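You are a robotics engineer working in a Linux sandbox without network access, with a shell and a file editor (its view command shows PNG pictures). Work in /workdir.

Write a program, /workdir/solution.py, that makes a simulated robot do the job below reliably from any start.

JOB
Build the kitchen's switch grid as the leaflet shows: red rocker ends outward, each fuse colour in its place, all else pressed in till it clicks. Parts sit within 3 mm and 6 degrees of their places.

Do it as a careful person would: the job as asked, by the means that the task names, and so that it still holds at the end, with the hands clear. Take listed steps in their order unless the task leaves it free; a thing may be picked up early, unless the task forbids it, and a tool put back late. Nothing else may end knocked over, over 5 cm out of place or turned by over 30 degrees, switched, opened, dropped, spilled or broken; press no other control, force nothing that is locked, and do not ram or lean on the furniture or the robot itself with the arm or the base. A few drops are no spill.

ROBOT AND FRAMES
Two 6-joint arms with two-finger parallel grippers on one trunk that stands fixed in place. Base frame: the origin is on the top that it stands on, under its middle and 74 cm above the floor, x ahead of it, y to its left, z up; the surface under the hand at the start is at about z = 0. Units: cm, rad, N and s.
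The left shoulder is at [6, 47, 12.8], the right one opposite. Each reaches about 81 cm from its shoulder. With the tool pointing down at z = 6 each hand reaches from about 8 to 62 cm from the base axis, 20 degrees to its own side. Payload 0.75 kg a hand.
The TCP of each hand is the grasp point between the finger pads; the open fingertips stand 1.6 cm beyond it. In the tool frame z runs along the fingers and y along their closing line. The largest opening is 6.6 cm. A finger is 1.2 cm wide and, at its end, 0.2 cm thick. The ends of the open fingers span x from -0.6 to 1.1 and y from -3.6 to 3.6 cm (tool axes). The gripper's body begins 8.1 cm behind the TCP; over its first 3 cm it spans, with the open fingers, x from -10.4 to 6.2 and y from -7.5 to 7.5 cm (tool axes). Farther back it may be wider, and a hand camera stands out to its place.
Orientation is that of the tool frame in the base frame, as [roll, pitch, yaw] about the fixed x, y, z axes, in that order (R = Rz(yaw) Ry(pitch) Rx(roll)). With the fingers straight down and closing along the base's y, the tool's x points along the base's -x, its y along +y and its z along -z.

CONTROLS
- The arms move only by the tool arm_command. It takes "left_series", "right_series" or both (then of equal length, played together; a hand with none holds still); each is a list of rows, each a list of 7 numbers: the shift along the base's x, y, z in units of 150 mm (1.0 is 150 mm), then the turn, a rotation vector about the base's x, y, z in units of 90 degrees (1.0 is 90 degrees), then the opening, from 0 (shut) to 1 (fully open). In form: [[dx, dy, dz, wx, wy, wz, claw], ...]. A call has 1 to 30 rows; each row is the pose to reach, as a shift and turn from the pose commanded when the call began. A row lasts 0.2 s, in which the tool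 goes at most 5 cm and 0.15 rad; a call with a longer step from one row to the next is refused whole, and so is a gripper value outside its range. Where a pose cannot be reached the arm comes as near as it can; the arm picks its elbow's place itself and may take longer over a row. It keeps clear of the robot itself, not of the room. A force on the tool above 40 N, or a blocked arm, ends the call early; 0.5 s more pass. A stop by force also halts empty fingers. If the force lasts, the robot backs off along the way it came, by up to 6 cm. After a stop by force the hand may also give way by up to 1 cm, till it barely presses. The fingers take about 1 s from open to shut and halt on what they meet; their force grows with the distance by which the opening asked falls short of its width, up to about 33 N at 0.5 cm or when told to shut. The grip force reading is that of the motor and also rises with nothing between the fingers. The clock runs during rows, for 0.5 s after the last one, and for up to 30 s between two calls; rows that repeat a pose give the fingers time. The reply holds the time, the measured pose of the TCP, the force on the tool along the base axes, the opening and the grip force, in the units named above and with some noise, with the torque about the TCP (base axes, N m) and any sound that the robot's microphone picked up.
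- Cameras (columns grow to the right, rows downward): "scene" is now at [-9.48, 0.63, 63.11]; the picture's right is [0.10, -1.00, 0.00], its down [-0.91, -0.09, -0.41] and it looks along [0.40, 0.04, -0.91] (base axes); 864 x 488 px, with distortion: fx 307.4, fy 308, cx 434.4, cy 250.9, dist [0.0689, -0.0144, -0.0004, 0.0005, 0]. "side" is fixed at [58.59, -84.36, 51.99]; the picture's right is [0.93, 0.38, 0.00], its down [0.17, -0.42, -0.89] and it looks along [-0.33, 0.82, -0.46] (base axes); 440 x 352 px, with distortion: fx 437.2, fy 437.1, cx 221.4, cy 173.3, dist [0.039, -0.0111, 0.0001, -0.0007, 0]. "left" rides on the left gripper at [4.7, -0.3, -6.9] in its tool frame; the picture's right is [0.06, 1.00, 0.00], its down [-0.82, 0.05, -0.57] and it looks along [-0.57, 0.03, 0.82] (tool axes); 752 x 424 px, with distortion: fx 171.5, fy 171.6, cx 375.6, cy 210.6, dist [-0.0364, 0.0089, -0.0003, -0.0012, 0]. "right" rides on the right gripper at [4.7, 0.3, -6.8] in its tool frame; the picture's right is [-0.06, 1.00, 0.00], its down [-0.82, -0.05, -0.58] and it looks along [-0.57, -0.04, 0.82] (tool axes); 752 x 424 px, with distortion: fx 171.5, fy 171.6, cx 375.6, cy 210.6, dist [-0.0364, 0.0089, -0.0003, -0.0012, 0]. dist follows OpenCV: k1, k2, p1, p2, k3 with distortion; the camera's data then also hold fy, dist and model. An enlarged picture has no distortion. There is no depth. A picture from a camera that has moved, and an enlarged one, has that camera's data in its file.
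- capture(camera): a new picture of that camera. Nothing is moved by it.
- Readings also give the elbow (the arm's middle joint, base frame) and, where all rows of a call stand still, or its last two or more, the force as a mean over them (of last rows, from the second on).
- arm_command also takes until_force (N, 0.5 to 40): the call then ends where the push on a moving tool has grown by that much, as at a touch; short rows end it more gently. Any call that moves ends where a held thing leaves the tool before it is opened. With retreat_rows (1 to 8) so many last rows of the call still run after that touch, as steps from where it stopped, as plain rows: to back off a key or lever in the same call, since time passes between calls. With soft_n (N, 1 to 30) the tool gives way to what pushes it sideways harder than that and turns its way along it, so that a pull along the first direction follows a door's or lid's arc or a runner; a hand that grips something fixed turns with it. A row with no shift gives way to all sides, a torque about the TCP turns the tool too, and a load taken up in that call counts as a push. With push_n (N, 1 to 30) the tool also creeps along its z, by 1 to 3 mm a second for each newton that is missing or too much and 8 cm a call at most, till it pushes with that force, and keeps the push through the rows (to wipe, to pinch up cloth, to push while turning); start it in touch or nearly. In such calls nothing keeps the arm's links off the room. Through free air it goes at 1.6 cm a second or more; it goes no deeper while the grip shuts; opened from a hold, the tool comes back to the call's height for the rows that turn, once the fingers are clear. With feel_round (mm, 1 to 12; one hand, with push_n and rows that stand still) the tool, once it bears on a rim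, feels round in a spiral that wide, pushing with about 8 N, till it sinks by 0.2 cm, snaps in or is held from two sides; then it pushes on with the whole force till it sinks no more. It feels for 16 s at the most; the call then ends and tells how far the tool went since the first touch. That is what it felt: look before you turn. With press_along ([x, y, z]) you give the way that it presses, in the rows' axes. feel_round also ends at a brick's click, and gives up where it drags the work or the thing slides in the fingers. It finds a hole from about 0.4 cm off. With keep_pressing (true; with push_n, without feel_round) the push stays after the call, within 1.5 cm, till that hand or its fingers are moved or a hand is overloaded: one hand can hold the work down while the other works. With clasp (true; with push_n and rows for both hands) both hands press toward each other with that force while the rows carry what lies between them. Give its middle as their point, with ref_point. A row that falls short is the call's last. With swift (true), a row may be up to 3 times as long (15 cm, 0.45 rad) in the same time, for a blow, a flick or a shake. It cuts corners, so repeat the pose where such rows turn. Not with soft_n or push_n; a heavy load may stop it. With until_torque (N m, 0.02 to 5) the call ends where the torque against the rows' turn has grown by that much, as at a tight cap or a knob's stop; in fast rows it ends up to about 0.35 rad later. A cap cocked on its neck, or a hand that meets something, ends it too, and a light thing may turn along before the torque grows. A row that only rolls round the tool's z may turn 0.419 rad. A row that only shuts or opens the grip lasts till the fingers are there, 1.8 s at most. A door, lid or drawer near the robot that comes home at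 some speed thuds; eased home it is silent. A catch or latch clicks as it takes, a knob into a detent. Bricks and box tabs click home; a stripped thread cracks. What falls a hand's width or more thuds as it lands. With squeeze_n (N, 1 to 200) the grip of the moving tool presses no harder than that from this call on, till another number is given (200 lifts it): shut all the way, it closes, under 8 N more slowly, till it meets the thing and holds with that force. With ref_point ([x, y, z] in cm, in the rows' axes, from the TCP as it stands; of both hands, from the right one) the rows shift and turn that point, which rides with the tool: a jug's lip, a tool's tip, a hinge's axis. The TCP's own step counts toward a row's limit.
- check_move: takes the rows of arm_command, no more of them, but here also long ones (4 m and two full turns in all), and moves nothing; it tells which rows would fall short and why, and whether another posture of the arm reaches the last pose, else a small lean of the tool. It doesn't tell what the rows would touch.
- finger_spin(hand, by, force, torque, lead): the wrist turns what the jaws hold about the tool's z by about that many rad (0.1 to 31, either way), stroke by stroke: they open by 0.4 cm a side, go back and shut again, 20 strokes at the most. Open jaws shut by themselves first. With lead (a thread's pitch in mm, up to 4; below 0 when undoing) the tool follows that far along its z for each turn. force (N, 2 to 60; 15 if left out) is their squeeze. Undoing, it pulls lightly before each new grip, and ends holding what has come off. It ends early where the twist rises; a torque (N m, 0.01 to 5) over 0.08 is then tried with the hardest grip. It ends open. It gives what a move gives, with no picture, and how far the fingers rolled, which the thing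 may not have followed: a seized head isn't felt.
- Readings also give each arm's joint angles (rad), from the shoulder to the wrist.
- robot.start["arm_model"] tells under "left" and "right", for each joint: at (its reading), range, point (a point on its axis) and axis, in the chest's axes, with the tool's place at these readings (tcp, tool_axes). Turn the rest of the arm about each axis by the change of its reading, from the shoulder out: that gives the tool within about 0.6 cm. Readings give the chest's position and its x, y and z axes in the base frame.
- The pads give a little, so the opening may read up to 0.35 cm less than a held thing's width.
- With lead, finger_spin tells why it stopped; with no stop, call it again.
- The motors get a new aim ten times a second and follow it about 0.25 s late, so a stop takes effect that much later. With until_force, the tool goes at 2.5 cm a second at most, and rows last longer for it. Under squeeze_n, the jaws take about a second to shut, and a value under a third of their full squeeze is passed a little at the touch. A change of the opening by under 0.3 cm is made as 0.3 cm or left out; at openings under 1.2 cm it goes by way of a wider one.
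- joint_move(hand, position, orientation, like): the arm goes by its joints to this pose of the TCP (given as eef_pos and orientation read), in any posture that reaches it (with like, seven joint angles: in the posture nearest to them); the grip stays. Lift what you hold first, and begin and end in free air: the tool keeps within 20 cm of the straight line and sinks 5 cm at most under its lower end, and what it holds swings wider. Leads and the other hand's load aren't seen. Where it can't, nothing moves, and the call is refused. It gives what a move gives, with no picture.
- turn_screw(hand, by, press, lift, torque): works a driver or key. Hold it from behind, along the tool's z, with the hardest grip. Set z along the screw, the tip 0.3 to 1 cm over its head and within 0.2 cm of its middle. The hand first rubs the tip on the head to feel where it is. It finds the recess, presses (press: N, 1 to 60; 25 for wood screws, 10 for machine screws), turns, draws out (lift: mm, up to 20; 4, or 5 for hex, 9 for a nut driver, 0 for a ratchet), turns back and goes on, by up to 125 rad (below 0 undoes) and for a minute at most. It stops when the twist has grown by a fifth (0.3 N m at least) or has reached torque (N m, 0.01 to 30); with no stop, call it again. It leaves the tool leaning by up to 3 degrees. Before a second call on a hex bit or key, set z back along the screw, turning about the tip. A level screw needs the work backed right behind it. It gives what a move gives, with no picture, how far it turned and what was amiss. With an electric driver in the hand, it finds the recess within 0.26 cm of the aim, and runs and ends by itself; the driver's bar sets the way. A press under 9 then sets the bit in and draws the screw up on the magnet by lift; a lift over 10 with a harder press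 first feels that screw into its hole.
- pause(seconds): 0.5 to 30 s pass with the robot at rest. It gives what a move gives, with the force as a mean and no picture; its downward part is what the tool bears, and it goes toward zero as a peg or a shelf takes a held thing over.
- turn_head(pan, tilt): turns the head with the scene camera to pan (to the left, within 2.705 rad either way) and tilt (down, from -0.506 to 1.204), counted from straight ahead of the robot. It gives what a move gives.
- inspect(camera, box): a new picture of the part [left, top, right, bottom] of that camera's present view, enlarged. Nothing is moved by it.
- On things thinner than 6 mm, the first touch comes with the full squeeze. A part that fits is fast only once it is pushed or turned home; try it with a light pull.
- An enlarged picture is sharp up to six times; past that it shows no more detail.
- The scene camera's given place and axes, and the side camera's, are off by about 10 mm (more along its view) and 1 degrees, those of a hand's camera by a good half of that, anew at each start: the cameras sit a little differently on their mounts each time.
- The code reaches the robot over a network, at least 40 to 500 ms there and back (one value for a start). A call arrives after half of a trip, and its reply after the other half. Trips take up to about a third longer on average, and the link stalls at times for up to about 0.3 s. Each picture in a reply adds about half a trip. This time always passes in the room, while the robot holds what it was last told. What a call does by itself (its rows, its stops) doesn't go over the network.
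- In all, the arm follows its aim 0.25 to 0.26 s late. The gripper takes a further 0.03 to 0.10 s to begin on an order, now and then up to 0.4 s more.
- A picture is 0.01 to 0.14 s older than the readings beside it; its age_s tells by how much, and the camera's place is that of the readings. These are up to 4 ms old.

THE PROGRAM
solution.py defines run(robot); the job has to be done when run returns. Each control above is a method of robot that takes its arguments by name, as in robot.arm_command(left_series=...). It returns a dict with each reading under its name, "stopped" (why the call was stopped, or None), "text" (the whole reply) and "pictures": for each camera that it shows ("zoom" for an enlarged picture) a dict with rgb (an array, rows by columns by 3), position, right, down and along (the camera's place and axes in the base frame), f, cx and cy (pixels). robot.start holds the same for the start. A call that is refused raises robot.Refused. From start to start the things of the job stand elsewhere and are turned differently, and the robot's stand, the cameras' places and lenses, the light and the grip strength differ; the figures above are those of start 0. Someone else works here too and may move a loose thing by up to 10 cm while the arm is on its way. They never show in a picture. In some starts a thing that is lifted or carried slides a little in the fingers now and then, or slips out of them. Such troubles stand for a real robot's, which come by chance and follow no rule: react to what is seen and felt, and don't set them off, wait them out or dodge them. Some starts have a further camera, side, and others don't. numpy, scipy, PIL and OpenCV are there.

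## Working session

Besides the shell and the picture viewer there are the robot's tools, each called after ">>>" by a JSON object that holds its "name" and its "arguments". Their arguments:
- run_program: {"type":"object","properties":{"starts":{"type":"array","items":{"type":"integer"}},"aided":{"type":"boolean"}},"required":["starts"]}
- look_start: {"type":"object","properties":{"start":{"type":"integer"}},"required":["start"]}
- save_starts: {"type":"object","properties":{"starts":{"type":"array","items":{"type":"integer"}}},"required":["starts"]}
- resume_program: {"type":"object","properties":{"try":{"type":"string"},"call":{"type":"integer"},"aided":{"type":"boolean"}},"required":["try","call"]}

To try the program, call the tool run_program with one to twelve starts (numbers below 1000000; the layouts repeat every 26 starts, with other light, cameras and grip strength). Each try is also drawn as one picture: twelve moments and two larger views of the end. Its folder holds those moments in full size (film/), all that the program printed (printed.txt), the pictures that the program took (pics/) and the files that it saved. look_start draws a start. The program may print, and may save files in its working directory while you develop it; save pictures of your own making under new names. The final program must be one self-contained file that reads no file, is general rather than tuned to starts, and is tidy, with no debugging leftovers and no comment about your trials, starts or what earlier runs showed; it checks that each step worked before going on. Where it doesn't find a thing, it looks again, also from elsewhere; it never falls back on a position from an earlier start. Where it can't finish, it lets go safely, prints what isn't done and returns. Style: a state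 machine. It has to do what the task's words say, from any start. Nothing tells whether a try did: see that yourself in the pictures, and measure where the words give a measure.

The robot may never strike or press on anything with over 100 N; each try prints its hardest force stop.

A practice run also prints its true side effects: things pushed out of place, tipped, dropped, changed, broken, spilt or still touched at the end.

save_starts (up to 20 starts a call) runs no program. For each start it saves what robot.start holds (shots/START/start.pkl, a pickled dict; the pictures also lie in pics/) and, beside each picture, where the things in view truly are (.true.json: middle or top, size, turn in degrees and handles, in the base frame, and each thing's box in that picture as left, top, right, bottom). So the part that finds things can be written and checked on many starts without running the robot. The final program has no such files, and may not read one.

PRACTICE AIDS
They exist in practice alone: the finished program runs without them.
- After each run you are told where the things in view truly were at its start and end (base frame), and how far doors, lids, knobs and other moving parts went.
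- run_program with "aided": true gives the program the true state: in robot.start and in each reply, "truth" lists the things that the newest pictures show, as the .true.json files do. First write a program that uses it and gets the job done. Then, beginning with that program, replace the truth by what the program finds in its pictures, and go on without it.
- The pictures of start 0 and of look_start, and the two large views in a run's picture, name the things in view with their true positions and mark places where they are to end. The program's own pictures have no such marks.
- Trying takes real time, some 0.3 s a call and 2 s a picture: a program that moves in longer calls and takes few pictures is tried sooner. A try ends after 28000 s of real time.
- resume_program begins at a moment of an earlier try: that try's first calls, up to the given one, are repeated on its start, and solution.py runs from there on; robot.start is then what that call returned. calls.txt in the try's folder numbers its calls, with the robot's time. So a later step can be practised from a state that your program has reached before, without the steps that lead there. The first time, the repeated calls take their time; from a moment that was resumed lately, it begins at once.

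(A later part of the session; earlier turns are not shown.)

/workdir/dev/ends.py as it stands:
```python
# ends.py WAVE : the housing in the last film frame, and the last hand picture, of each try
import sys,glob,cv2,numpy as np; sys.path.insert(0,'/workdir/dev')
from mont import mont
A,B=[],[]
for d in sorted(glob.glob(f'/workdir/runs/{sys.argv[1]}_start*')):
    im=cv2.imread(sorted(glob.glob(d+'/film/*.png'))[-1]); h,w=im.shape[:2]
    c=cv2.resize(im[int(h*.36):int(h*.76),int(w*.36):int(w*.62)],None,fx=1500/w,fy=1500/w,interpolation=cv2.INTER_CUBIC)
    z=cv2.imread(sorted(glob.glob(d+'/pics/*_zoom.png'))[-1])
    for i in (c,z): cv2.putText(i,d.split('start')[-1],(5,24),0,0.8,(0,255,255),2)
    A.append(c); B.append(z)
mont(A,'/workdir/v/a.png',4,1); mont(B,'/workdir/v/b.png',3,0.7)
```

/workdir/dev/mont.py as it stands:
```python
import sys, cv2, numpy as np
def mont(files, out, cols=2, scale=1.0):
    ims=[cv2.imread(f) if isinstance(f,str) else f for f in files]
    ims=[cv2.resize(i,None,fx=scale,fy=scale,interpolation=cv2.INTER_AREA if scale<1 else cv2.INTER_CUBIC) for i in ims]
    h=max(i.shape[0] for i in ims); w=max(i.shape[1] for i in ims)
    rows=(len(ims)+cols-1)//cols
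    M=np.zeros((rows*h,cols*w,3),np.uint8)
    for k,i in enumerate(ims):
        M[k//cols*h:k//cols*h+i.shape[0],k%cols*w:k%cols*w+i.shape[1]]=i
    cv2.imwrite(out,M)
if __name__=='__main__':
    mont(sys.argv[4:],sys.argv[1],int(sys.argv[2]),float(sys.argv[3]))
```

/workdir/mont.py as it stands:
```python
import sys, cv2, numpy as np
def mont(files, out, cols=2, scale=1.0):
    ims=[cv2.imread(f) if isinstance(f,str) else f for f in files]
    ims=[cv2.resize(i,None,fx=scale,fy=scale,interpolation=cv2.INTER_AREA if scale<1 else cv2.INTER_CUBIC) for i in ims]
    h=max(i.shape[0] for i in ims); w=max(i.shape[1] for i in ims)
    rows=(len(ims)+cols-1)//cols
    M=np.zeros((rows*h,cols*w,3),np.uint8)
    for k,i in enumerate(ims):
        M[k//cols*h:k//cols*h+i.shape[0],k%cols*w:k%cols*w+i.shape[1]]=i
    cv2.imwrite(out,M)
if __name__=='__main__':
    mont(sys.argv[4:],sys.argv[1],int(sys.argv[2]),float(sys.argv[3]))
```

View /workdir/v/a.png

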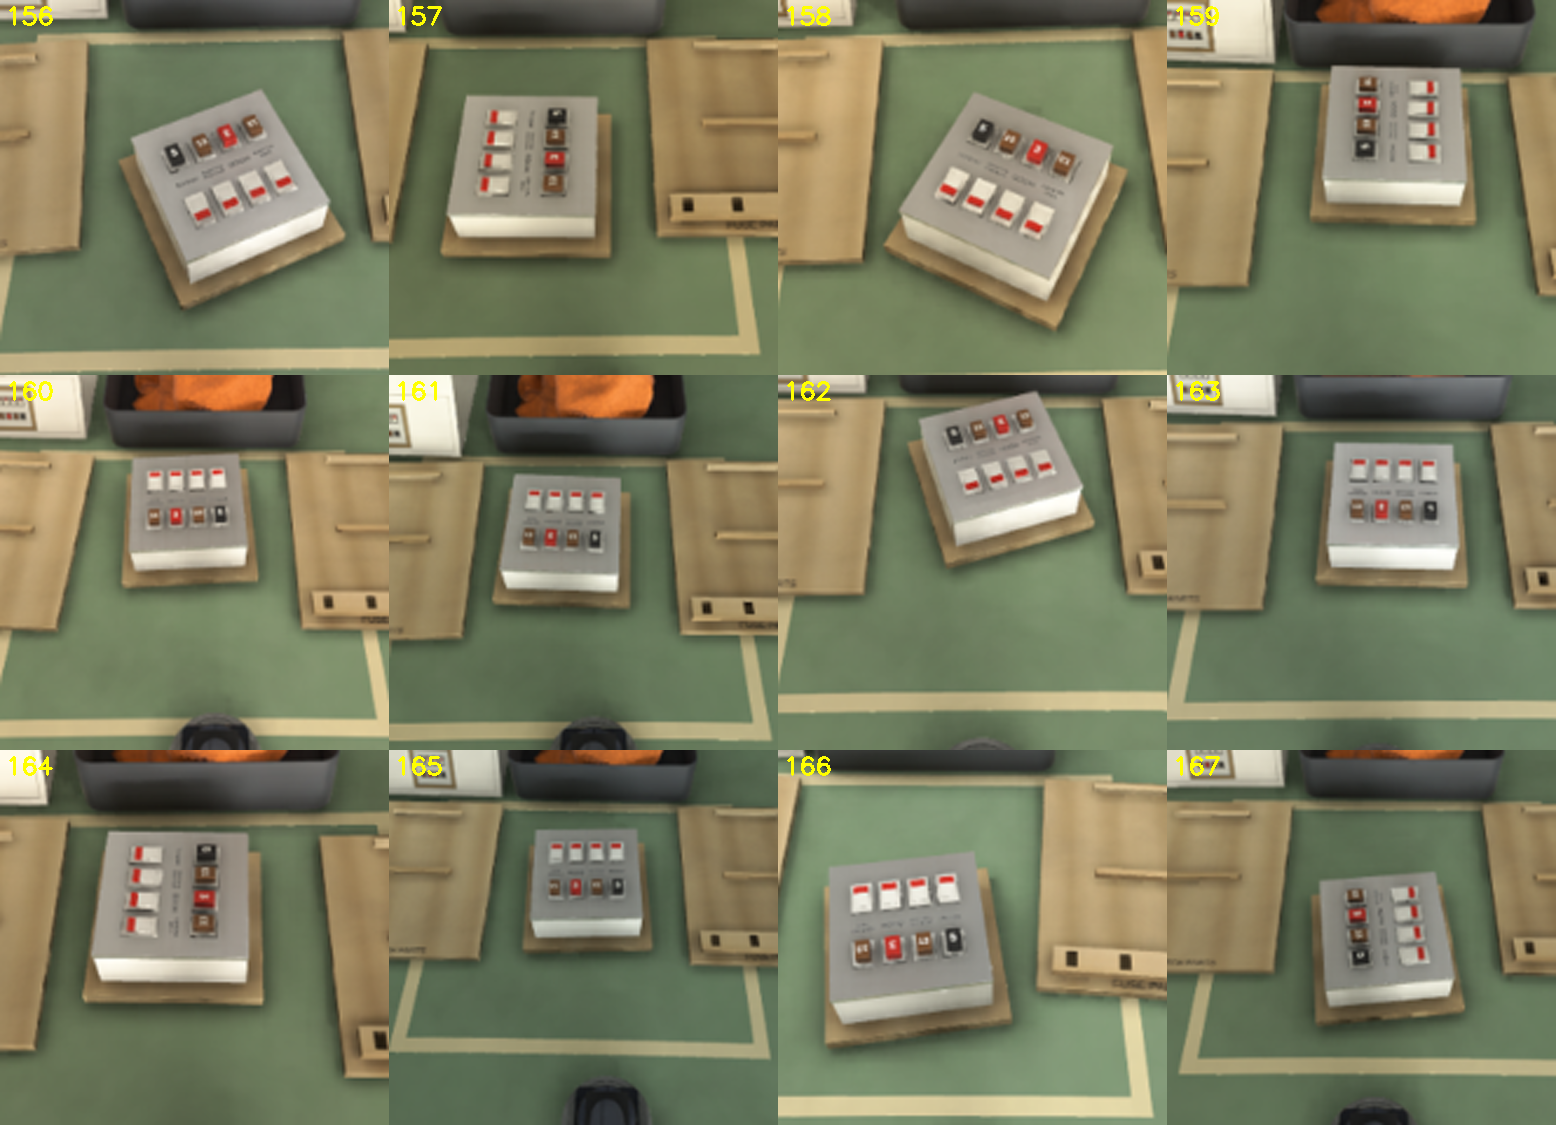

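View /workdir/v/b.png

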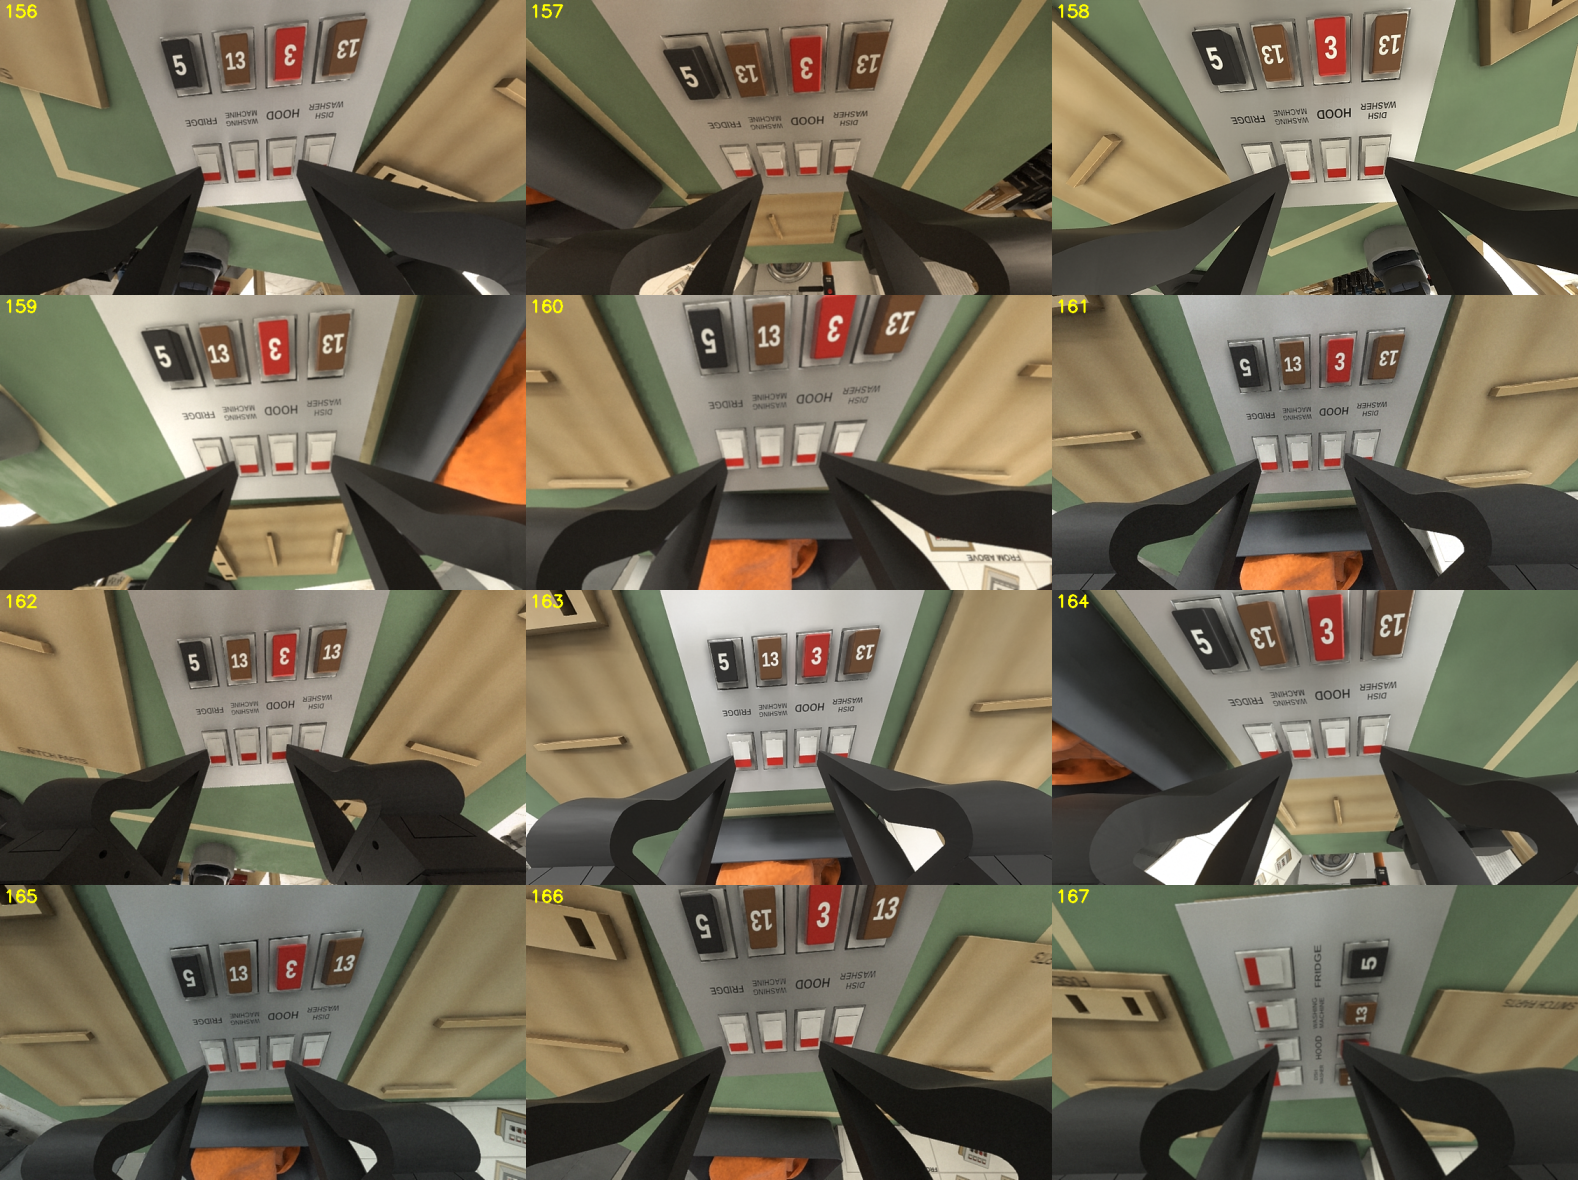

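>>> {"name": "run_program", "arguments": {"starts": [168,169,170,171,172,173,174,175,176,177,178,179]}}

```text
start 168: the program ran to its end; ended at 612 s after 437 calls; force stops 0; side effects: none; picture: runs/030_start168/film.png
truly, at the start (base frame, cm): switch housing middle [25.7, -1.4, 3.4], turned 176.0 degrees; fuse carrier middle [31.4, -18.2, 3.0], turned -153.0 degrees; fuse carrier middle [38.0, -37.3, 3.0], turned 8.0 degrees; fuse carrier middle [15.6, -37.3, 0.6], turned -124.0 degrees; fuse carrier middle [27.3, -29.8, 3.0], turned 134.0 degrees; cable grommet middle [21.5, 28.3, 2.0], turned 86.0 degrees; cable grommet middle [19.9, 34.2, 1.0], turned 100.0 degrees; grid frame middle [40.5, 24.5, 2.5], turned -90.0 degrees; switch module middle [35.7, 13.6, 2.4], turned -9.0 degrees; fuse holder middle [41.0, -14.8, 2.0], turned 85.0 degrees; switch module middle [22.6, 15.6, 2.4], turned -136.0 degrees; fuse holder middle [29.4, -24.8, 3.0], turned -90.0 degrees; switch module middle [29.2, 21.8, 3.2], turned -90.0 degrees; fuse holder middle [28.7, -41.1, 1.2], turned 93.0 degrees; switch module middle [25.0, 33.8, 2.4], turned -20.0 degrees; fuse holder middle [29.4, -35.6, 3.0], turned -90.0 degrees
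truly, at the end (base frame, cm): switch housing middle [25.6, -1.5, 3.4], turned 176.0 degrees; fuse carrier middle [24.4, 1.7, 6.8], turned 175.0 degrees; fuse carrier middle [27.2, 1.5, 6.8], turned -4.0 degrees; fuse carrier middle [30.1, 1.3, 6.8], turned -4.0 degrees; fuse carrier middle [21.7, 1.9, 6.8], turned 176.0 degrees; cable grommet middle [22.2, -1.2, 2.2], turned 96.0 degrees; cable grommet middle [29.0, -1.7, 2.2], turned -24.0 degrees; grid frame middle [25.6, -1.5, 6.0], turned 176.0 degrees; switch module middle [26.8, -4.6, 6.0], turned 176.0 degrees; fuse holder middle [30.0, 1.3, 5.8], turned -5.0 degrees; switch module middle [24.0, -4.4, 6.0], turned 176.0 degrees; fuse holder middle [27.2, 1.5, 5.8], turned 175.0 degrees; switch module middle [21.2, -4.3, 6.0], turned 176.0 degrees; fuse holder middle [21.7, 2.0, 5.8], turned 176.0 degrees; switch module middle [29.6, -4.8, 6.0], turned 176.0 degrees; fuse holder middle [24.5, 1.7, 5.8], turned 175.0 degrees
the switch grid is built

start 169: the program ran to its end; ended at 583 s after 432 calls; force stops 0; side effects: none; picture: runs/030_start169/film.png
truly, at the start (base frame, cm): switch housing middle [24.3, 7.3, 3.4], turned -179.0 degrees; fuse carrier middle [42.0, -28.2, 3.0], turned 25.0 degrees; fuse carrier middle [20.2, -19.4, 1.8], turned 170.0 degrees; fuse carrier middle [34.0, -3.3, 0.6], turned 107.0 degrees; fuse carrier middle [44.0, -6.2, 3.0], turned 145.0 degrees; cable grommet middle [23.7, 24.8, 2.0], turned -36.0 degrees; cable grommet middle [28.7, 30.6, 2.0], turned 180.0 degrees; grid frame middle [40.5, 34.5, 2.5], turned -90.0 degrees; switch module middle [19.9, 33.5, 2.0], turned 172.0 degrees; fuse holder middle [19.3, -28.5, 1.9], turned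 180.0 degrees; switch module middle [28.2, 47.4, 2.0], turned 80.0 degrees; fuse holder middle [29.4, -14.8, 3.0], turned -90.0 degrees; switch module middle [30.5, 21.7, 2.0], turned -82.0 degrees; fuse holder middle [32.7, -31.0, 1.8], turned -91.0 degrees; switch module middle [22.0, 42.8, 2.4], turned 139.0 degrees; fuse holder middle [27.7, -25.6, 2.4], turned -179.0 degrees
truly, at the end (base frame, cm): switch housing middle [24.3, 7.4, 3.4], turned -178.0 degrees; fuse carrier middle [22.8, 10.4, 6.8], turned 2.0 degrees; fuse carrier middle [25.5, 10.5, 6.8], turned 2.0 degrees; fuse carrier middle [28.3, 10.6, 6.8], turned 2.0 degrees; fuse carrier middle [20.0, 10.3, 6.8], turned -178.0 degrees; cable grommet middle [20.9, 7.3, 2.2], turned -20.0 degrees; cable grommet middle [27.7, 7.5, 2.2], turned -149.0 degrees; grid frame middle [24.3, 7.4, 6.0], turned -178.0 degrees; switch module middle [25.8, 4.3, 6.0], turned -179.0 degrees; fuse holder middle [20.0, 10.3, 5.8], turned 2.0 degrees; switch module middle [20.1, 4.1, 6.0], turned -178.0 degrees; fuse holder middle [28.4, 10.6, 5.8], turned 2.0 degrees; switch module middle [23.0, 4.2, 6.0], turned -178.0 degrees; fuse holder middle [25.6, 10.5, 5.8], turned 2.0 degrees; switch module middle [28.6, 4.4, 6.0], turned -179.0 degrees; fuse holder middle [22.8, 10.4, 5.8], turned 2.0 degrees
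line_up: the left arm was hindered: stopped in row 5 (left hand): the held thing left the tool; the commanded pose is now the measured one
the switch grid is built

start 170: the program ran to its end; ended at 641 s after 390 calls; force stops 0; side effects: none; picture: runs/030_start170/film.png
truly, at the start (base frame, cm): switch housing middle [38.3, 6.4, 3.4], turned -89.0 degrees; fuse carrier middle [39.2, -28.7, 3.0], turned 101.0 degrees; fuse carrier middle [23.8, -9.4, 3.0], turned -90.0 degrees; fuse carrier middle [24.9, -35.1, 0.9], turned 25.0 degrees; fuse carrier middle [21.4, -14.7, 3.0], turned -157.0 degrees; cable grommet middle [21.5, 44.8, 2.0], turned -169.0 degrees; cable grommet middle [21.3, 28.2, 2.0], turned 49.0 degrees; grid frame middle [40.5, 34.5, 2.5], turned -90.0 degrees; switch module middle [34.6, 47.3, 2.0], turned 93.0 degrees; fuse holder middle [44.5, -6.6, 2.4], turned -101.0 degrees; switch module middle [36.8, 24.3, 2.4], turned -100.0 degrees; fuse holder middle [29.4, -14.8, 3.0], turned -90.0 degrees; switch module middle [23.1, 36.8, 2.4], turned -139.0 degrees; fuse holder middle [29.4, -20.2, 3.0], turned -90.0 degrees; switch module middle [29.2, 26.4, 3.2], turned -90.0 degrees; fuse holder middle [29.4, -25.6, 3.0], turned -90.0 degrees
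truly, at the end (base frame, cm): switch housing middle [38.2, 6.3, 3.4], turned -89.0 degrees; fuse carrier middle [35.1, 4.9, 6.8], turned 92.0 degrees; fuse carrier middle [35.1, 7.6, 6.8], turned -89.0 degrees; fuse carrier middle [34.9, 10.5, 6.8], turned -88.0 degrees; fuse carrier middle [35.1, 2.0, 6.8], turned -89.0 degrees; cable grommet middle [38.2, 2.9, 2.2], turned -107.0 degrees; cable grommet middle [38.1, 9.7, 2.2], turned 35.0 degrees; grid frame middle [38.2, 6.3, 6.0], turned -89.0 degrees; switch module middle [41.4, 2.2, 6.0], turned -89.0 degrees; fuse holder middle [35.0, 10.4, 5.8], turned -89.0 degrees; switch module middle [41.3, 5.0, 6.0], turned -89.0 degrees; fuse holder middle [35.0, 7.6, 5.8], turned -89.0 degrees; switch module middle [41.2, 10.6, 6.0], turned -89.0 degrees; fuse holder middle [35.2, 2.0, 5.8], turned -89.0 degrees; switch module middle [41.3, 7.8, 6.0], turned -89.0 degrees; fuse holder middle [35.1, 4.8, 5.8], turned -89.0 degrees
look_closer: the holder is not where it was
the switch grid is built

start 171: the program ran to its end; ended at 533 s after 407 calls; force stops 0; side effects: none; picture: runs/030_start171/film.png
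truly, at the start (base frame, cm): switch housing middle [29.2, 8.4, 3.4], turned -135.0 degrees; fuse carrier middle [37.6, -7.5, 3.0], turned 86.0 degrees; fuse carrier middle [21.2, -10.2, 3.0], turned -159.0 degrees; fuse carrier middle [39.9, -28.5, 3.0], turned -130.0 degrees; fuse carrier middle [41.2, -7.5, 3.0], turned -37.0 degrees; cable grommet middle [21.4, 24.8, 2.0], turned 163.0 degrees; cable grommet middle [24.1, 36.3, 2.0], turned 149.0 degrees; grid frame middle [40.5, 34.5, 2.5], turned -90.0 degrees; switch module middle [29.2, 42.6, 3.2], turned -90.0 degrees; fuse holder middle [29.4, -9.4, 3.0], turned -90.0 degrees; switch module middle [20.1, 42.6, 2.1], turned 173.0 degrees; fuse holder middle [29.7, -18.2, 2.4], turned 98.0 degrees; switch module middle [29.3, 27.9, 2.4], turned -44.0 degrees; fuse holder middle [19.0, -25.7, 1.7], turned 174.0 degrees; switch module middle [30.2, 36.7, 2.4], turned -174.0 degrees; fuse holder middle [27.4, -24.8, 2.4], turned -164.0 degrees
truly, at the end (base frame, cm): switch housing middle [28.8, 8.1, 3.4], turned -133.0 degrees; fuse carrier middle [25.7, 9.2, 6.8], turned -133.0 degrees; fuse carrier middle [27.5, 11.2, 6.8], turned -134.0 degrees; fuse carrier middle [29.4, 13.2, 6.8], turned 47.0 degrees; fuse carrier middle [23.8, 7.1, 6.8], turned 47.0 degrees; cable grommet middle [31.2, 10.6, 2.2], turned 106.0 degrees; cable grommet middle [26.5, 5.6, 2.2], turned 61.0 degrees; grid frame middle [28.8, 8.1, 6.0], turned -133.0 degrees; switch module middle [28.3, 2.9, 6.0], turned -132.0 degrees; fuse holder middle [23.7, 7.1, 5.8], turned -133.0 degrees; switch module middle [30.1, 5.0, 6.0], turned -133.0 degrees; fuse holder middle [27.5, 11.2, 5.8], turned -133.0 degrees; switch module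 middle [32.1, 7.0, 6.0], turned -133.0 degrees; fuse holder middle [29.4, 13.3, 5.8], turned -133.0 degrees; switch module middle [34.0, 9.1, 6.0], turned -133.0 degrees; fuse holder middle [25.6, 9.2, 5.8], turned -133.0 degrees
look_closer: the holder is not where it was
the switch grid is built

start 172: the program ran to its end; ended at 844 s after 609 calls; force stops 0; side effects: none; picture: runs/030_start172/film.png
truly, at the start (base frame, cm): switch housing middle [33.3, 8.3, 3.4], turned -89.0 degrees; fuse carrier middle [32.5, -2.9, 0.6], turned 159.0 degrees; fuse carrier middle [46.5, -0.3, 0.6], turned 75.0 degrees; fuse carrier middle [20.4, -34.1, 0.6], turned -134.0 degrees; fuse carrier middle [44.1, -4.9, 0.9], turned 77.0 degrees; cable grommet middle [20.2, 37.5, 1.2], turned -72.0 degrees; cable grommet middle [43.3, 23.7, 2.0], turned -179.0 degrees; grid frame middle [40.5, 34.5, 2.5], turned -90.0 degrees; switch module middle [21.3, 23.2, 2.3], turned -136.0 degrees; fuse holder middle [39.2, -28.7, 2.3], turned -91.0 degrees; switch module middle [28.6, 47.6, 1.9], turned 80.0 degrees; fuse holder middle [26.0, -4.2, 1.7], turned 91.0 degrees; switch module middle [20.2, 42.9, 2.2], turned -173.0 degrees; fuse holder middle [19.2, -20.0, 1.6], turned -175.0 degrees; switch module middle [34.0, 21.2, 1.6], turned -88.0 degrees; fuse holder middle [27.2, -28.9, 2.4], turned -167.0 degrees
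truly, at the end (base frame, cm): switch housing middle [33.3, 8.3, 3.4], turned -89.0 degrees; fuse carrier middle [30.1, 12.5, 6.8], turned -89.0 degrees; fuse carrier middle [30.2, 9.7, 6.8], turned 91.0 degrees; fuse carrier middle [30.2, 6.9, 6.8], turned 91.0 degrees; fuse carrier middle [30.3, 4.1, 6.8], turned 91.0 degrees; cable grommet middle [33.4, 4.9, 2.2], turned 92.0 degrees; cable grommet middle [33.2, 11.7, 2.2], turned 136.0 degrees; grid frame middle [33.3, 8.3, 6.0], turned -89.0 degrees; switch module middle [36.5, 4.2, 6.0], turned -89.0 degrees; fuse holder middle [30.2, 9.7, 5.8], turned -89.0 degrees; switch module middle [36.4, 12.6, 6.0], turned -89.0 degrees; fuse holder middle [30.1, 12.5, 5.8], turned -89.0 degrees; switch module middle [36.4, 9.8, 6.0], turned -89.0 degrees; fuse holder middle [30.3, 4.1, 5.8], turned -89.0 degrees; switch module middle [36.5, 7.0, 6.0], turned -89.0 degrees; fuse holder middle [30.2, 6.9, 5.8], turned -88.0 degrees
set_down: the right arm was hindered: stopped in row 1 (right hand): the held thing left the tool; the commanded pose is now the measured one
the switch grid is built

start 173: the program ran to its end; ended at 529 s after 413 calls; force stops 0; side effects: none; picture: runs/030_start173/film.png
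truly, at the start (base frame, cm): switch housing middle [25.5, 0.3, 3.4], turned 174.0 degrees; fuse carrier middle [40.3, -13.0, 0.6], turned -129.0 degrees; fuse carrier middle [24.0, -44.7, 0.6], turned -13.0 degrees; fuse carrier middle [23.8, -35.6, 3.0], turned -90.0 degrees; fuse carrier middle [35.7, -14.9, 1.8], turned 76.0 degrees; cable grommet middle [22.1, 14.6, 2.0], turned 94.0 degrees; cable grommet middle [21.2, 33.8, 2.0], turned -97.0 degrees; grid frame middle [38.7, 24.9, 2.5], turned -85.0 degrees; switch module middle [26.7, 32.0, 3.2], turned -85.0 degrees; fuse holder middle [23.1, -14.9, 1.8], turned 86.0 degrees; switch module middle [39.2, 14.2, 2.4], turned -69.0 degrees; fuse holder middle [29.4, -24.8, 3.0], turned -90.0 degrees; switch module middle [25.3, 25.7, 2.4], turned -124.0 degrees; fuse holder middle [44.3, -16.1, 2.4], turned -31.0 degrees; switch module middle [36.7, 37.7, 1.9], turned 105.0 degrees; fuse holder middle [29.8, -41.9, 1.8], turned -88.0 degrees
truly, at the end (base frame, cm): switch housing middle [17.5, -2.1, 3.4], turned 172.0 degrees; fuse carrier middle [16.5, 1.2, 6.8], turned -8.0 degrees; fuse carrier middle [19.3, 0.8, 6.8], turned -8.0 degrees; fuse carrier middle [22.0, 0.4, 6.8], turned 172.0 degrees; fuse carrier middle [13.8, 1.6, 6.8], turned -7.0 degrees; cable grommet middle [20.9, -2.5, 2.2], turned 116.0 degrees; cable grommet middle [14.1, -1.6, 2.2], turned -91.0 degrees; grid frame middle [17.5, -2.1, 6.0], turned 172.0 degrees; switch module middle [18.5, -5.3, 6.0], turned 172.0 degrees; fuse holder middle [13.8, 1.6, 5.8], turned -8.0 degrees; switch module middle [12.9, -4.5, 6.0], turned 172.0 degrees; fuse holder middle [22.1, 0.4, 5.8], turned 172.0 degrees; switch module middle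 [15.7, -4.9, 6.0], turned 172.0 degrees; fuse holder middle [16.5, 1.2, 5.8], turned -8.0 degrees; switch module middle [21.3, -5.7, 6.0], turned 172.0 degrees; fuse holder middle [19.3, 0.8, 5.8], turned 172.0 degrees
line_up: the housing is not where it was
the switch grid is built

start 174: the program ran to its end; ended at 695 s after 488 calls; force stops 0; side effects: none; picture: runs/030_start174/film.png
truly, at the start (base frame, cm): switch housing middle [33.5, -0.4, 3.4], turned -98.0 degrees; fuse carrier middle [35.4, -37.6, 3.0], turned -77.0 degrees; fuse carrier middle [40.8, -37.0, 3.0], turned -76.0 degrees; fuse carrier middle [27.5, -19.0, 3.0], turned 76.0 degrees; fuse carrier middle [19.9, -29.3, 1.3], turned 0.0 degrees; cable grommet middle [39.5, 34.4, 2.0], turned -88.0 degrees; cable grommet middle [21.7, 13.6, 2.0], turned -67.0 degrees; grid frame middle [40.5, 24.5, 2.5], turned -90.0 degrees; switch module middle [24.5, 37.5, 1.8], turned 90.0 degrees; fuse holder middle [44.8, -14.6, 1.9], turned 98.0 degrees; switch module middle [34.5, 37.7, 1.9], turned 101.0 degrees; fuse holder middle [37.6, -15.1, 2.1], turned 97.0 degrees; switch module middle [27.6, 17.6, 2.4], turned -136.0 degrees; fuse holder middle [19.4, -33.5, 1.9], turned -165.0 degrees; switch module middle [21.0, 28.8, 2.4], turned 58.0 degrees; fuse holder middle [25.9, -40.4, 1.8], turned -94.0 degrees
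truly, at the end (base frame, cm): switch housing middle [33.4, -0.4, 3.4], turned -98.0 degrees; fuse carrier middle [30.9, 4.2, 6.8], turned -97.0 degrees; fuse carrier middle [30.6, 1.4, 6.8], turned -97.0 degrees; fuse carrier middle [30.2, -1.4, 6.8], turned 82.0 degrees; fuse carrier middle [29.8, -4.2, 6.8], turned 82.0 degrees; cable grommet middle [33.0, -3.8, 2.2], turned -141.0 degrees; cable grommet middle [33.9, 3.0, 2.2], turned -75.0 degrees; grid frame middle [33.4, -0.4, 6.0], turned -98.0 degrees; switch module middle [36.3, -2.2, 6.0], turned -98.0 degrees; fuse holder middle [29.8, -4.2, 5.8], turned 82.0 degrees; switch module middle [35.9, -5.0, 6.0], turned -97.0 degrees; fuse holder middle [30.2, -1.4, 5.8], turned -98.0 degrees; switch module middle [37.1, 3.4, 6.0], turned -98.0 degrees; fuse holder middle [30.6, 1.4, 5.8], turned 82.0 degrees; switch module middle [36.7, 0.6, 6.0], turned -98.0 degrees; fuse holder middle [30.9, 4.2, 5.8], turned -97.0 degrees
look_closer: the switch is not where it was
the switch grid is built

start 175: the program ran to its end; ended at 609 s after 406 calls; force stops 0; side effects: none; picture: runs/030_start175/film.png
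truly, at the start (base frame, cm): switch housing middle [31.2, 3.1, 3.4], turned -88.0 degrees; fuse carrier middle [27.1, -21.0, 3.0], turned 5.0 degrees; fuse carrier middle [21.5, -21.2, 3.0], turned -169.0 degrees; fuse carrier middle [22.9, -38.0, 0.6], turned 97.0 degrees; fuse carrier middle [24.2, -8.7, 0.6], turned -64.0 degrees; cable grommet middle [32.6, 39.9, 2.0], turned -42.0 degrees; cable grommet middle [23.9, 18.4, 2.0], turned 113.0 degrees; grid frame middle [40.7, 28.5, 2.5], turned -90.0 degrees; switch module middle [45.5, 15.5, 1.7], turned -86.0 degrees; fuse holder middle [29.4, -14.4, 3.0], turned -90.0 degrees; switch module middle [35.9, 17.6, 2.4], turned 169.0 degrees; fuse holder middle [41.2, -37.7, 1.8], turned -95.0 degrees; switch module middle [23.0, 38.5, 2.4], turned -7.0 degrees; fuse holder middle [36.7, -7.4, 1.8], turned 95.0 degrees; switch module middle [29.7, 33.9, 2.4], turned -152.0 degrees; fuse holder middle [29.4, -30.6, 3.0], turned -90.0 degrees
truly, at the end (base frame, cm): switch housing middle [23.8, 6.0, 3.4], turned -87.0 degrees; fuse carrier middle [20.8, 4.4, 6.8], turned 92.0 degrees; fuse carrier middle [20.6, 7.2, 6.8], turned -88.0 degrees; fuse carrier middle [20.5, 10.1, 6.8], turned -87.0 degrees; fuse carrier middle [20.8, 1.6, 6.8], turned -87.0 degrees; cable grommet middle [23.9, 2.6, 2.2], turned -98.0 degrees; cable grommet middle [23.6, 9.4, 2.2], turned 116.0 degrees; grid frame middle [23.8, 6.0, 6.0], turned -87.0 degrees; switch module middle [26.9, 4.7, 6.0], turned -87.0 degrees; fuse holder middle [20.7, 4.4, 5.8], turned -88.0 degrees; switch module middle [26.8, 7.5, 6.0], turned -88.0 degrees; fuse holder middle [20.9, 1.6, 5.8], turned -88.0 degrees; switch module middle [26.7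, 10.3, 6.0], turned -87.0 degrees; fuse holder middle [20.5, 10.0, 5.8], turned 93.0 degrees; switch module middle [27.1, 1.9, 6.0], turned -87.0 degrees; fuse holder middle [20.6, 7.2, 5.8], turned -88.0 degrees
line_up: the housing is not where it was
the switch grid is built

start 176: the program ran to its end; ended at 891 s after 489 calls; force stops 0; side effects: none; picture: runs/030_start176/film.png
truly, at the start (base frame, cm): switch housing middle [21.6, 3.3, 3.4], turned -73.0 degrees; fuse carrier middle [19.1, -11.1, 3.0], turned 74.0 degrees; fuse carrier middle [12.2, -20.0, 0.9], turned 129.0 degrees; fuse carrier middle [13.1, -24.5, 0.6], turned -65.0 degrees; fuse carrier middle [37.0, -6.2, 0.6], turned 95.0 degrees; cable grommet middle [30.4, 19.2, 2.0], turned -75.0 degrees; cable grommet middle [17.7, 16.7, 1.3], turned 0.0 degrees; grid frame middle [35.5, 29.5, 2.5], turned -90.0 degrees; switch module middle [20.5, 38.5, 2.4], turned -143.0 degrees; fuse holder middle [24.6, -18.5, 2.4], turned 32.0 degrees; switch module middle [37.8, 16.1, 1.9], turned -78.0 degrees; fuse holder middle [23.5, -33.3, 2.4], turned -152.0 degrees; switch module middle [16.6, 29.1, 2.4], turned 47.0 degrees; fuse holder middle [24.4, -25.2, 3.0], turned -90.0 degrees; switch module middle [36.9, 40.6, 2.4], turned 123.0 degrees; fuse holder middle [36.3, -35.6, 1.8], turned -85.0 degrees
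truly, at the end (base frame, cm): switch housing middle [21.5, 3.4, 3.4], turned -73.0 degrees; fuse carrier middle [19.0, 1.1, 6.8], turned 107.0 degrees; fuse carrier middle [18.1, 3.8, 6.8], turned -73.0 degrees; fuse carrier middle [17.3, 6.5, 6.8], turned -73.0 degrees; fuse carrier middle [19.8, -1.6, 6.8], turned 107.0 degrees; cable grommet middle [22.5, 0.1, 2.2], turned -104.0 degrees; cable grommet middle [20.6, 6.6, 2.2], turned 13.0 degrees; grid frame middle [21.5, 3.4, 6.0], turned -73.0 degrees; switch module middle [25.7, 0.2, 6.0], turned -73.0 degrees; fuse holder middle [19.0, 1.1, 5.8], turned -73.0 degrees; switch module middle [23.3, 8.3, 6.0], turned -73.0 degrees; fuse holder middle [19.8, -1.5, 5.8], turned -73.0 degrees; switch module middle [24.9, 2.9, 6.0], turned -73.0 degrees; fuse holder middle [18.2, 3.8, 5.8], turned -73.0 degrees; switch module middle [24.1, 5.6, 6.0], turned -73.0 degrees; fuse holder middle [17.4, 6.5, 5.8], turned -73.0 degrees
look_closer: the switch is not where it was
the switch grid is built

start 177: the program ran to its end; ended at 900 s after 568 calls; force stops 2, the hardest at 50 N; side effects: none; picture: runs/030_start177/film.png
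truly, at the start (base frame, cm): switch housing middle [35.6, -2.1, 3.4], turned 3.0 degrees; fuse carrier middle [36.9, -14.7, 0.9], turned -70.0 degrees; fuse carrier middle [15.7, -26.4, 0.6], turned 4.0 degrees; fuse carrier middle [15.1, -18.7, 0.6], turned -154.0 degrees; fuse carrier middle [25.9, -43.3, 0.6], turned 46.0 degrees; cable grommet middle [23.1, 14.8, 2.0], turned -163.0 degrees; cable grommet middle [46.3, 8.9, 0.8], turned 77.0 degrees; grid frame middle [40.5, 24.5, 2.5], turned -90.0 degrees; switch module middle [22.8, 29.6, 2.4], turned -150.0 degrees; fuse holder middle [28.7, -17.1, 2.4], turned -123.0 degrees; switch module middle [23.4, 38.1, 1.2], turned -90.0 degrees; fuse holder middle [46.3, -14.2, 1.7], turned 90.0 degrees; switch module middle [35.8, 37.9, 1.6], turned 90.0 degrees; fuse holder middle [41.2, -16.5, 2.4], turned -2.0 degrees; switch module middle [31.8, 11.4, 1.9], turned -80.0 degrees; fuse holder middle [36.6, -40.7, 1.9], turned -79.0 degrees
truly, at the end (base frame, cm): switch housing middle [35.6, -2.0, 3.4], turned 3.0 degrees; fuse carrier middle [31.5, -5.3, 6.8], turned -177.0 degrees; fuse carrier middle [34.4, -5.1, 6.8], turned -177.0 degrees; fuse carrier middle [37.1, -5.0, 6.8], turned 3.0 degrees; fuse carrier middle [39.9, -4.9, 6.8], turned 3.0 degrees; cable grommet middle [32.2, -2.2, 2.2], turned -115.0 degrees; cable grommet middle [39.0, -1.8, 2.2], turned -152.0 degrees; grid frame middle [35.6, -2.0, 6.0], turned 3.0 degrees; switch module middle [31.2, 0.9, 6.0], turned 3.0 degrees; fuse holder middle [31.5, -5.3, 5.8], turned -177.0 degrees; switch module middle [36.8, 1.2, 6.0], turned 3.0 degrees; fuse holder middle [39.9, -4.9, 5.8], turned -177.0 degrees; switch module middle [34.0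, 1.1, 6.0], turned 3.0 degrees; fuse holder middle [37.1, -5.0, 5.8], turned -177.0 degrees; switch module middle [39.6, 1.3, 6.0], turned 2.0 degrees; fuse holder middle [34.3, -5.1, 5.8], turned -177.0 degrees
set_down: the right arm was hindered: stopped in row 3 (right hand): the force on the tool passed its limit at 50 N (the readings are from after the stop); the commanded pose is now the measured one
the switch grid is built

start 178: the program ran to its end; ended at 682 s after 440 calls; force stops 0; side effects: none; picture: runs/030_start178/film.png
truly, at the start (base frame, cm): switch housing middle [31.1, 6.1, 3.4], turned -79.0 degrees; fuse carrier middle [16.3, -34.2, 1.8], turned -66.0 degrees; fuse carrier middle [36.4, -8.0, 0.9], turned 156.0 degrees; fuse carrier middle [29.5, -33.5, 3.0], turned 64.0 degrees; fuse carrier middle [31.5, -12.9, 3.0], turned -123.0 degrees; cable grommet middle [17.3, 18.3, 1.0], turned 158.0 degrees; cable grommet middle [17.3, 23.3, 2.0], turned 111.0 degrees; grid frame middle [36.1, 30.9, 2.5], turned -90.0 degrees; switch module middle [25.6, 40.5, 2.4], turned 1.0 degrees; fuse holder middle [25.4, -12.7, 2.4], turned 11.0 degrees; switch module middle [19.8, 32.9, 2.4], turned -103.0 degrees; fuse holder middle [23.6, -19.6, 3.0], turned -96.0 degrees; switch module middle [26.4, 21.6, 2.4], turned 91.0 degrees; fuse holder middle [13.4, -23.1, 1.8], turned 174.0 degrees; switch module middle [18.8, 39.6, 2.4], turned 146.0 degrees; fuse holder middle [24.1, -35.0, 2.0], turned -88.0 degrees
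truly, at the end (base frame, cm): switch housing middle [31.1, 6.0, 3.4], turned -79.0 degrees; fuse carrier middle [27.2, 9.5, 6.8], turned 101.0 degrees; fuse carrier middle [27.8, 6.8, 6.8], turned -78.0 degrees; fuse carrier middle [28.3, 4.1, 6.8], turned -78.0 degrees; fuse carrier middle [28.9, 1.3, 6.8], turned 102.0 degrees; cable grommet middle [31.7, 2.7, 2.2], turned 172.0 degrees; cable grommet middle [30.4, 9.4, 2.2], turned 123.0 degrees; grid frame middle [31.1, 6.0, 6.0], turned -79.0 degrees; switch module middle [33.3, 10.8, 6.0], turned -79.0 degrees; fuse holder middle [28.3, 4.1, 5.8], turned -78.0 degrees; switch module middle [33.8, 8.0, 6.0], turned -79.0 degrees; fuse holder middle [28.8, 1.3, 5.8], turned -79.0 degrees; switch module middle [34.4, 5.3, 6.0], turned -78.0 degrees; fuse holder middle [27.7, 6.8, 5.8], turned -79.0 degrees; switch module middle [34.9, 2.5, 6.0], turned -78.0 degrees; fuse holder middle [27.2, 9.5, 5.8], turned -79.0 degrees
look_closer: the switch is not where it was
the switch grid is built

start 179: the program ran to its end; ended at 616 s after 447 calls; force stops 0; side effects: none; picture: runs/030_start179/film.png
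truly, at the start (base frame, cm): switch housing middle [32.7, 8.2, 3.4], turned -94.0 degrees; fuse carrier middle [21.2, -26.0, 3.0], turned 42.0 degrees; fuse carrier middle [17.0, -13.1, 0.6], turned 12.0 degrees; fuse carrier middle [27.8, -24.2, 3.0], turned -167.0 degrees; fuse carrier middle [27.6, -6.3, 3.0], turned -69.0 degrees; cable grommet middle [39.9, 45.5, 2.0], turned 172.0 degrees; cable grommet middle [16.9, 23.5, 0.8], turned 172.0 degrees; grid frame middle [40.5, 34.5, 2.5], turned -90.0 degrees; switch module middle [27.1, 44.8, 2.4], turned 131.0 degrees; fuse holder middle [27.9, -31.0, 1.7], turned -93.0 degrees; switch module middle [29.6, 35.8, 2.4], turned -99.0 degrees; fuse holder middle [34.8, -2.7, 1.8], turned 101.0 degrees; switch module middle [38.7, 24.1, 2.4], turned -105.0 degrees; fuse holder middle [21.7, -5.8, 2.3], turned 106.0 degrees; switch module middle [23.1, 34.3, 2.4], turned 114.0 degrees; fuse holder middle [29.4, -14.7, 2.4], turned -2.0 degrees
truly, at the end (base frame, cm): switch housing middle [32.6, 8.2, 3.4], turned -94.0 degrees; fuse carrier middle [29.4, 6.9, 6.8], turned 86.0 degrees; fuse carrier middle [29.6, 9.8, 6.8], turned -93.0 degrees; fuse carrier middle [29.7, 12.5, 6.8], turned 86.0 degrees; fuse carrier middle [29.2, 4.2, 6.8], turned -93.0 degrees; cable grommet middle [32.8, 11.6, 2.2], turned 108.0 degrees; cable grommet middle [32.4, 4.8, 2.2], turned -157.0 degrees; grid frame middle [32.6, 8.2, 6.0], turned -93.0 degrees; switch module middle [35.6, 6.6, 6.0], turned -93.0 degrees; fuse holder middle [29.6, 9.8, 5.8], turned -93.0 degrees; switch module middle [35.5, 3.8, 6.0], turned -93.0 degrees; fuse holder middle [29.2, 4.2, 5.8], turned -93.0 degrees; switch module middle [35.8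, 9.4, 6.0], turned -93.0 degrees; fuse holder middle [29.7, 12.5, 5.8], turned 87.0 degrees; switch module middle [36.0, 12.2, 6.0], turned -94.0 degrees; fuse holder middle [29.4, 7.0, 5.8], turned -93.0 degrees
look_closer: the switch is not where it was
the switch grid is built
```

```bash
cd /workdir; python dev/ends.py 030; ls runs/030_start173/film runs/030_start175/film runs/030_start177/film | tr '\n' ' '; head -60 runs/030_start173/calls.txt | tail -32 | tr '\n' ';'; ls runs/030_start173/pics | head -60 | tr '\n' ' '
```

```text
runs/030_start173/film: 00_0s.png 01_33s.png 02_55s.png 03_84s.png 04_108s.png 05_140s.png 06_175s.png 07_220s.png 08_272s.png 09_360s.png 10_446s.png 11_529s.png  runs/030_start175/film: 00_0s.png 01_23s.png 02_53s.png 03_94s.png 04_119s.png 05_151s.png 06_188s.png 07_235s.png 08_293s.png 09_406s.png 10_501s.png 11_609s.png  runs/030_start177/film: 00_0s.png 01_42s.png 02_66s.png 03_103s.png 04_157s.png 05_222s.png 06_279s.png 07_386s.png 08_533s.png 09_701s.png 10_777s.png 11_900s.png 29 55.3 s inspect;30 57.4 s arm_command;31 57.5 s inspect;32 60.6 s arm_command;33 60.7 s inspect;34 63.1 s arm_command;35 64.0 s arm_command;36 64.9 s arm_command;37 66.2 s arm_command;38 68.2 s arm_command;39 68.3 s inspect;40 69.6 s arm_command;41 70.6 s arm_command;42 72.8 s arm_command;43 72.9 s inspect;44 73.7 s inspect;45 74.0 s inspect;46 78.0 s arm_command;47 78.1 s inspect;48 79.2 s arm_command;49 79.3 s inspect;50 80.5 s arm_command;51 81.2 s arm_command;52 82.3 s arm_command;53 84.1 s arm_command;54 86.7 s arm_command;55 86.8 s inspect;56 90.8 s arm_command;57 91.6 s arm_command;58 93.0 s arm_command;59 95.6 s arm_command;60 95.7 s inspect;000_left.json 000_left.png 000_right.json 000_right.png 000_scene.json 000_scene.png 000_side.json 000_side.png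 004_zoom.json 004_zoom.png 005_zoom.json 005_zoom.png 007_zoom.json 007_zoom.png 008_zoom.json 008_zoom.png 009_zoom.json 009_zoom.png 010_zoom.json 010_zoom.png 011_zoom.json 011_zoom.png 013_zoom.json 013_zoom.png 014_zoom.json 014_zoom.png 016_zoom.json 016_zoom.png 017_zoom.json 017_zoom.png 020_zoom.json 020_zoom.png 023_zoom.json 023_zoom.png 025_zoom.json 025_zoom.png 028_zoom.json 028_zoom.png 032_zoom.json 032_zoom.png 034_zoom.json 034_zoom.png 037_zoom.json 037_zoom.png 039_zoom.json 039_zoom.png 042_zoom.json 042_zoom.png 049_zoom.json 049_zoom.png 054_zoom.json 054_zoom.png 055_zoom.json 055_zoom.png 056_zoom.json 056_zoom.png 059_zoom.json 059_zoom.png 061_zoom.json 061_zoom.png 
```

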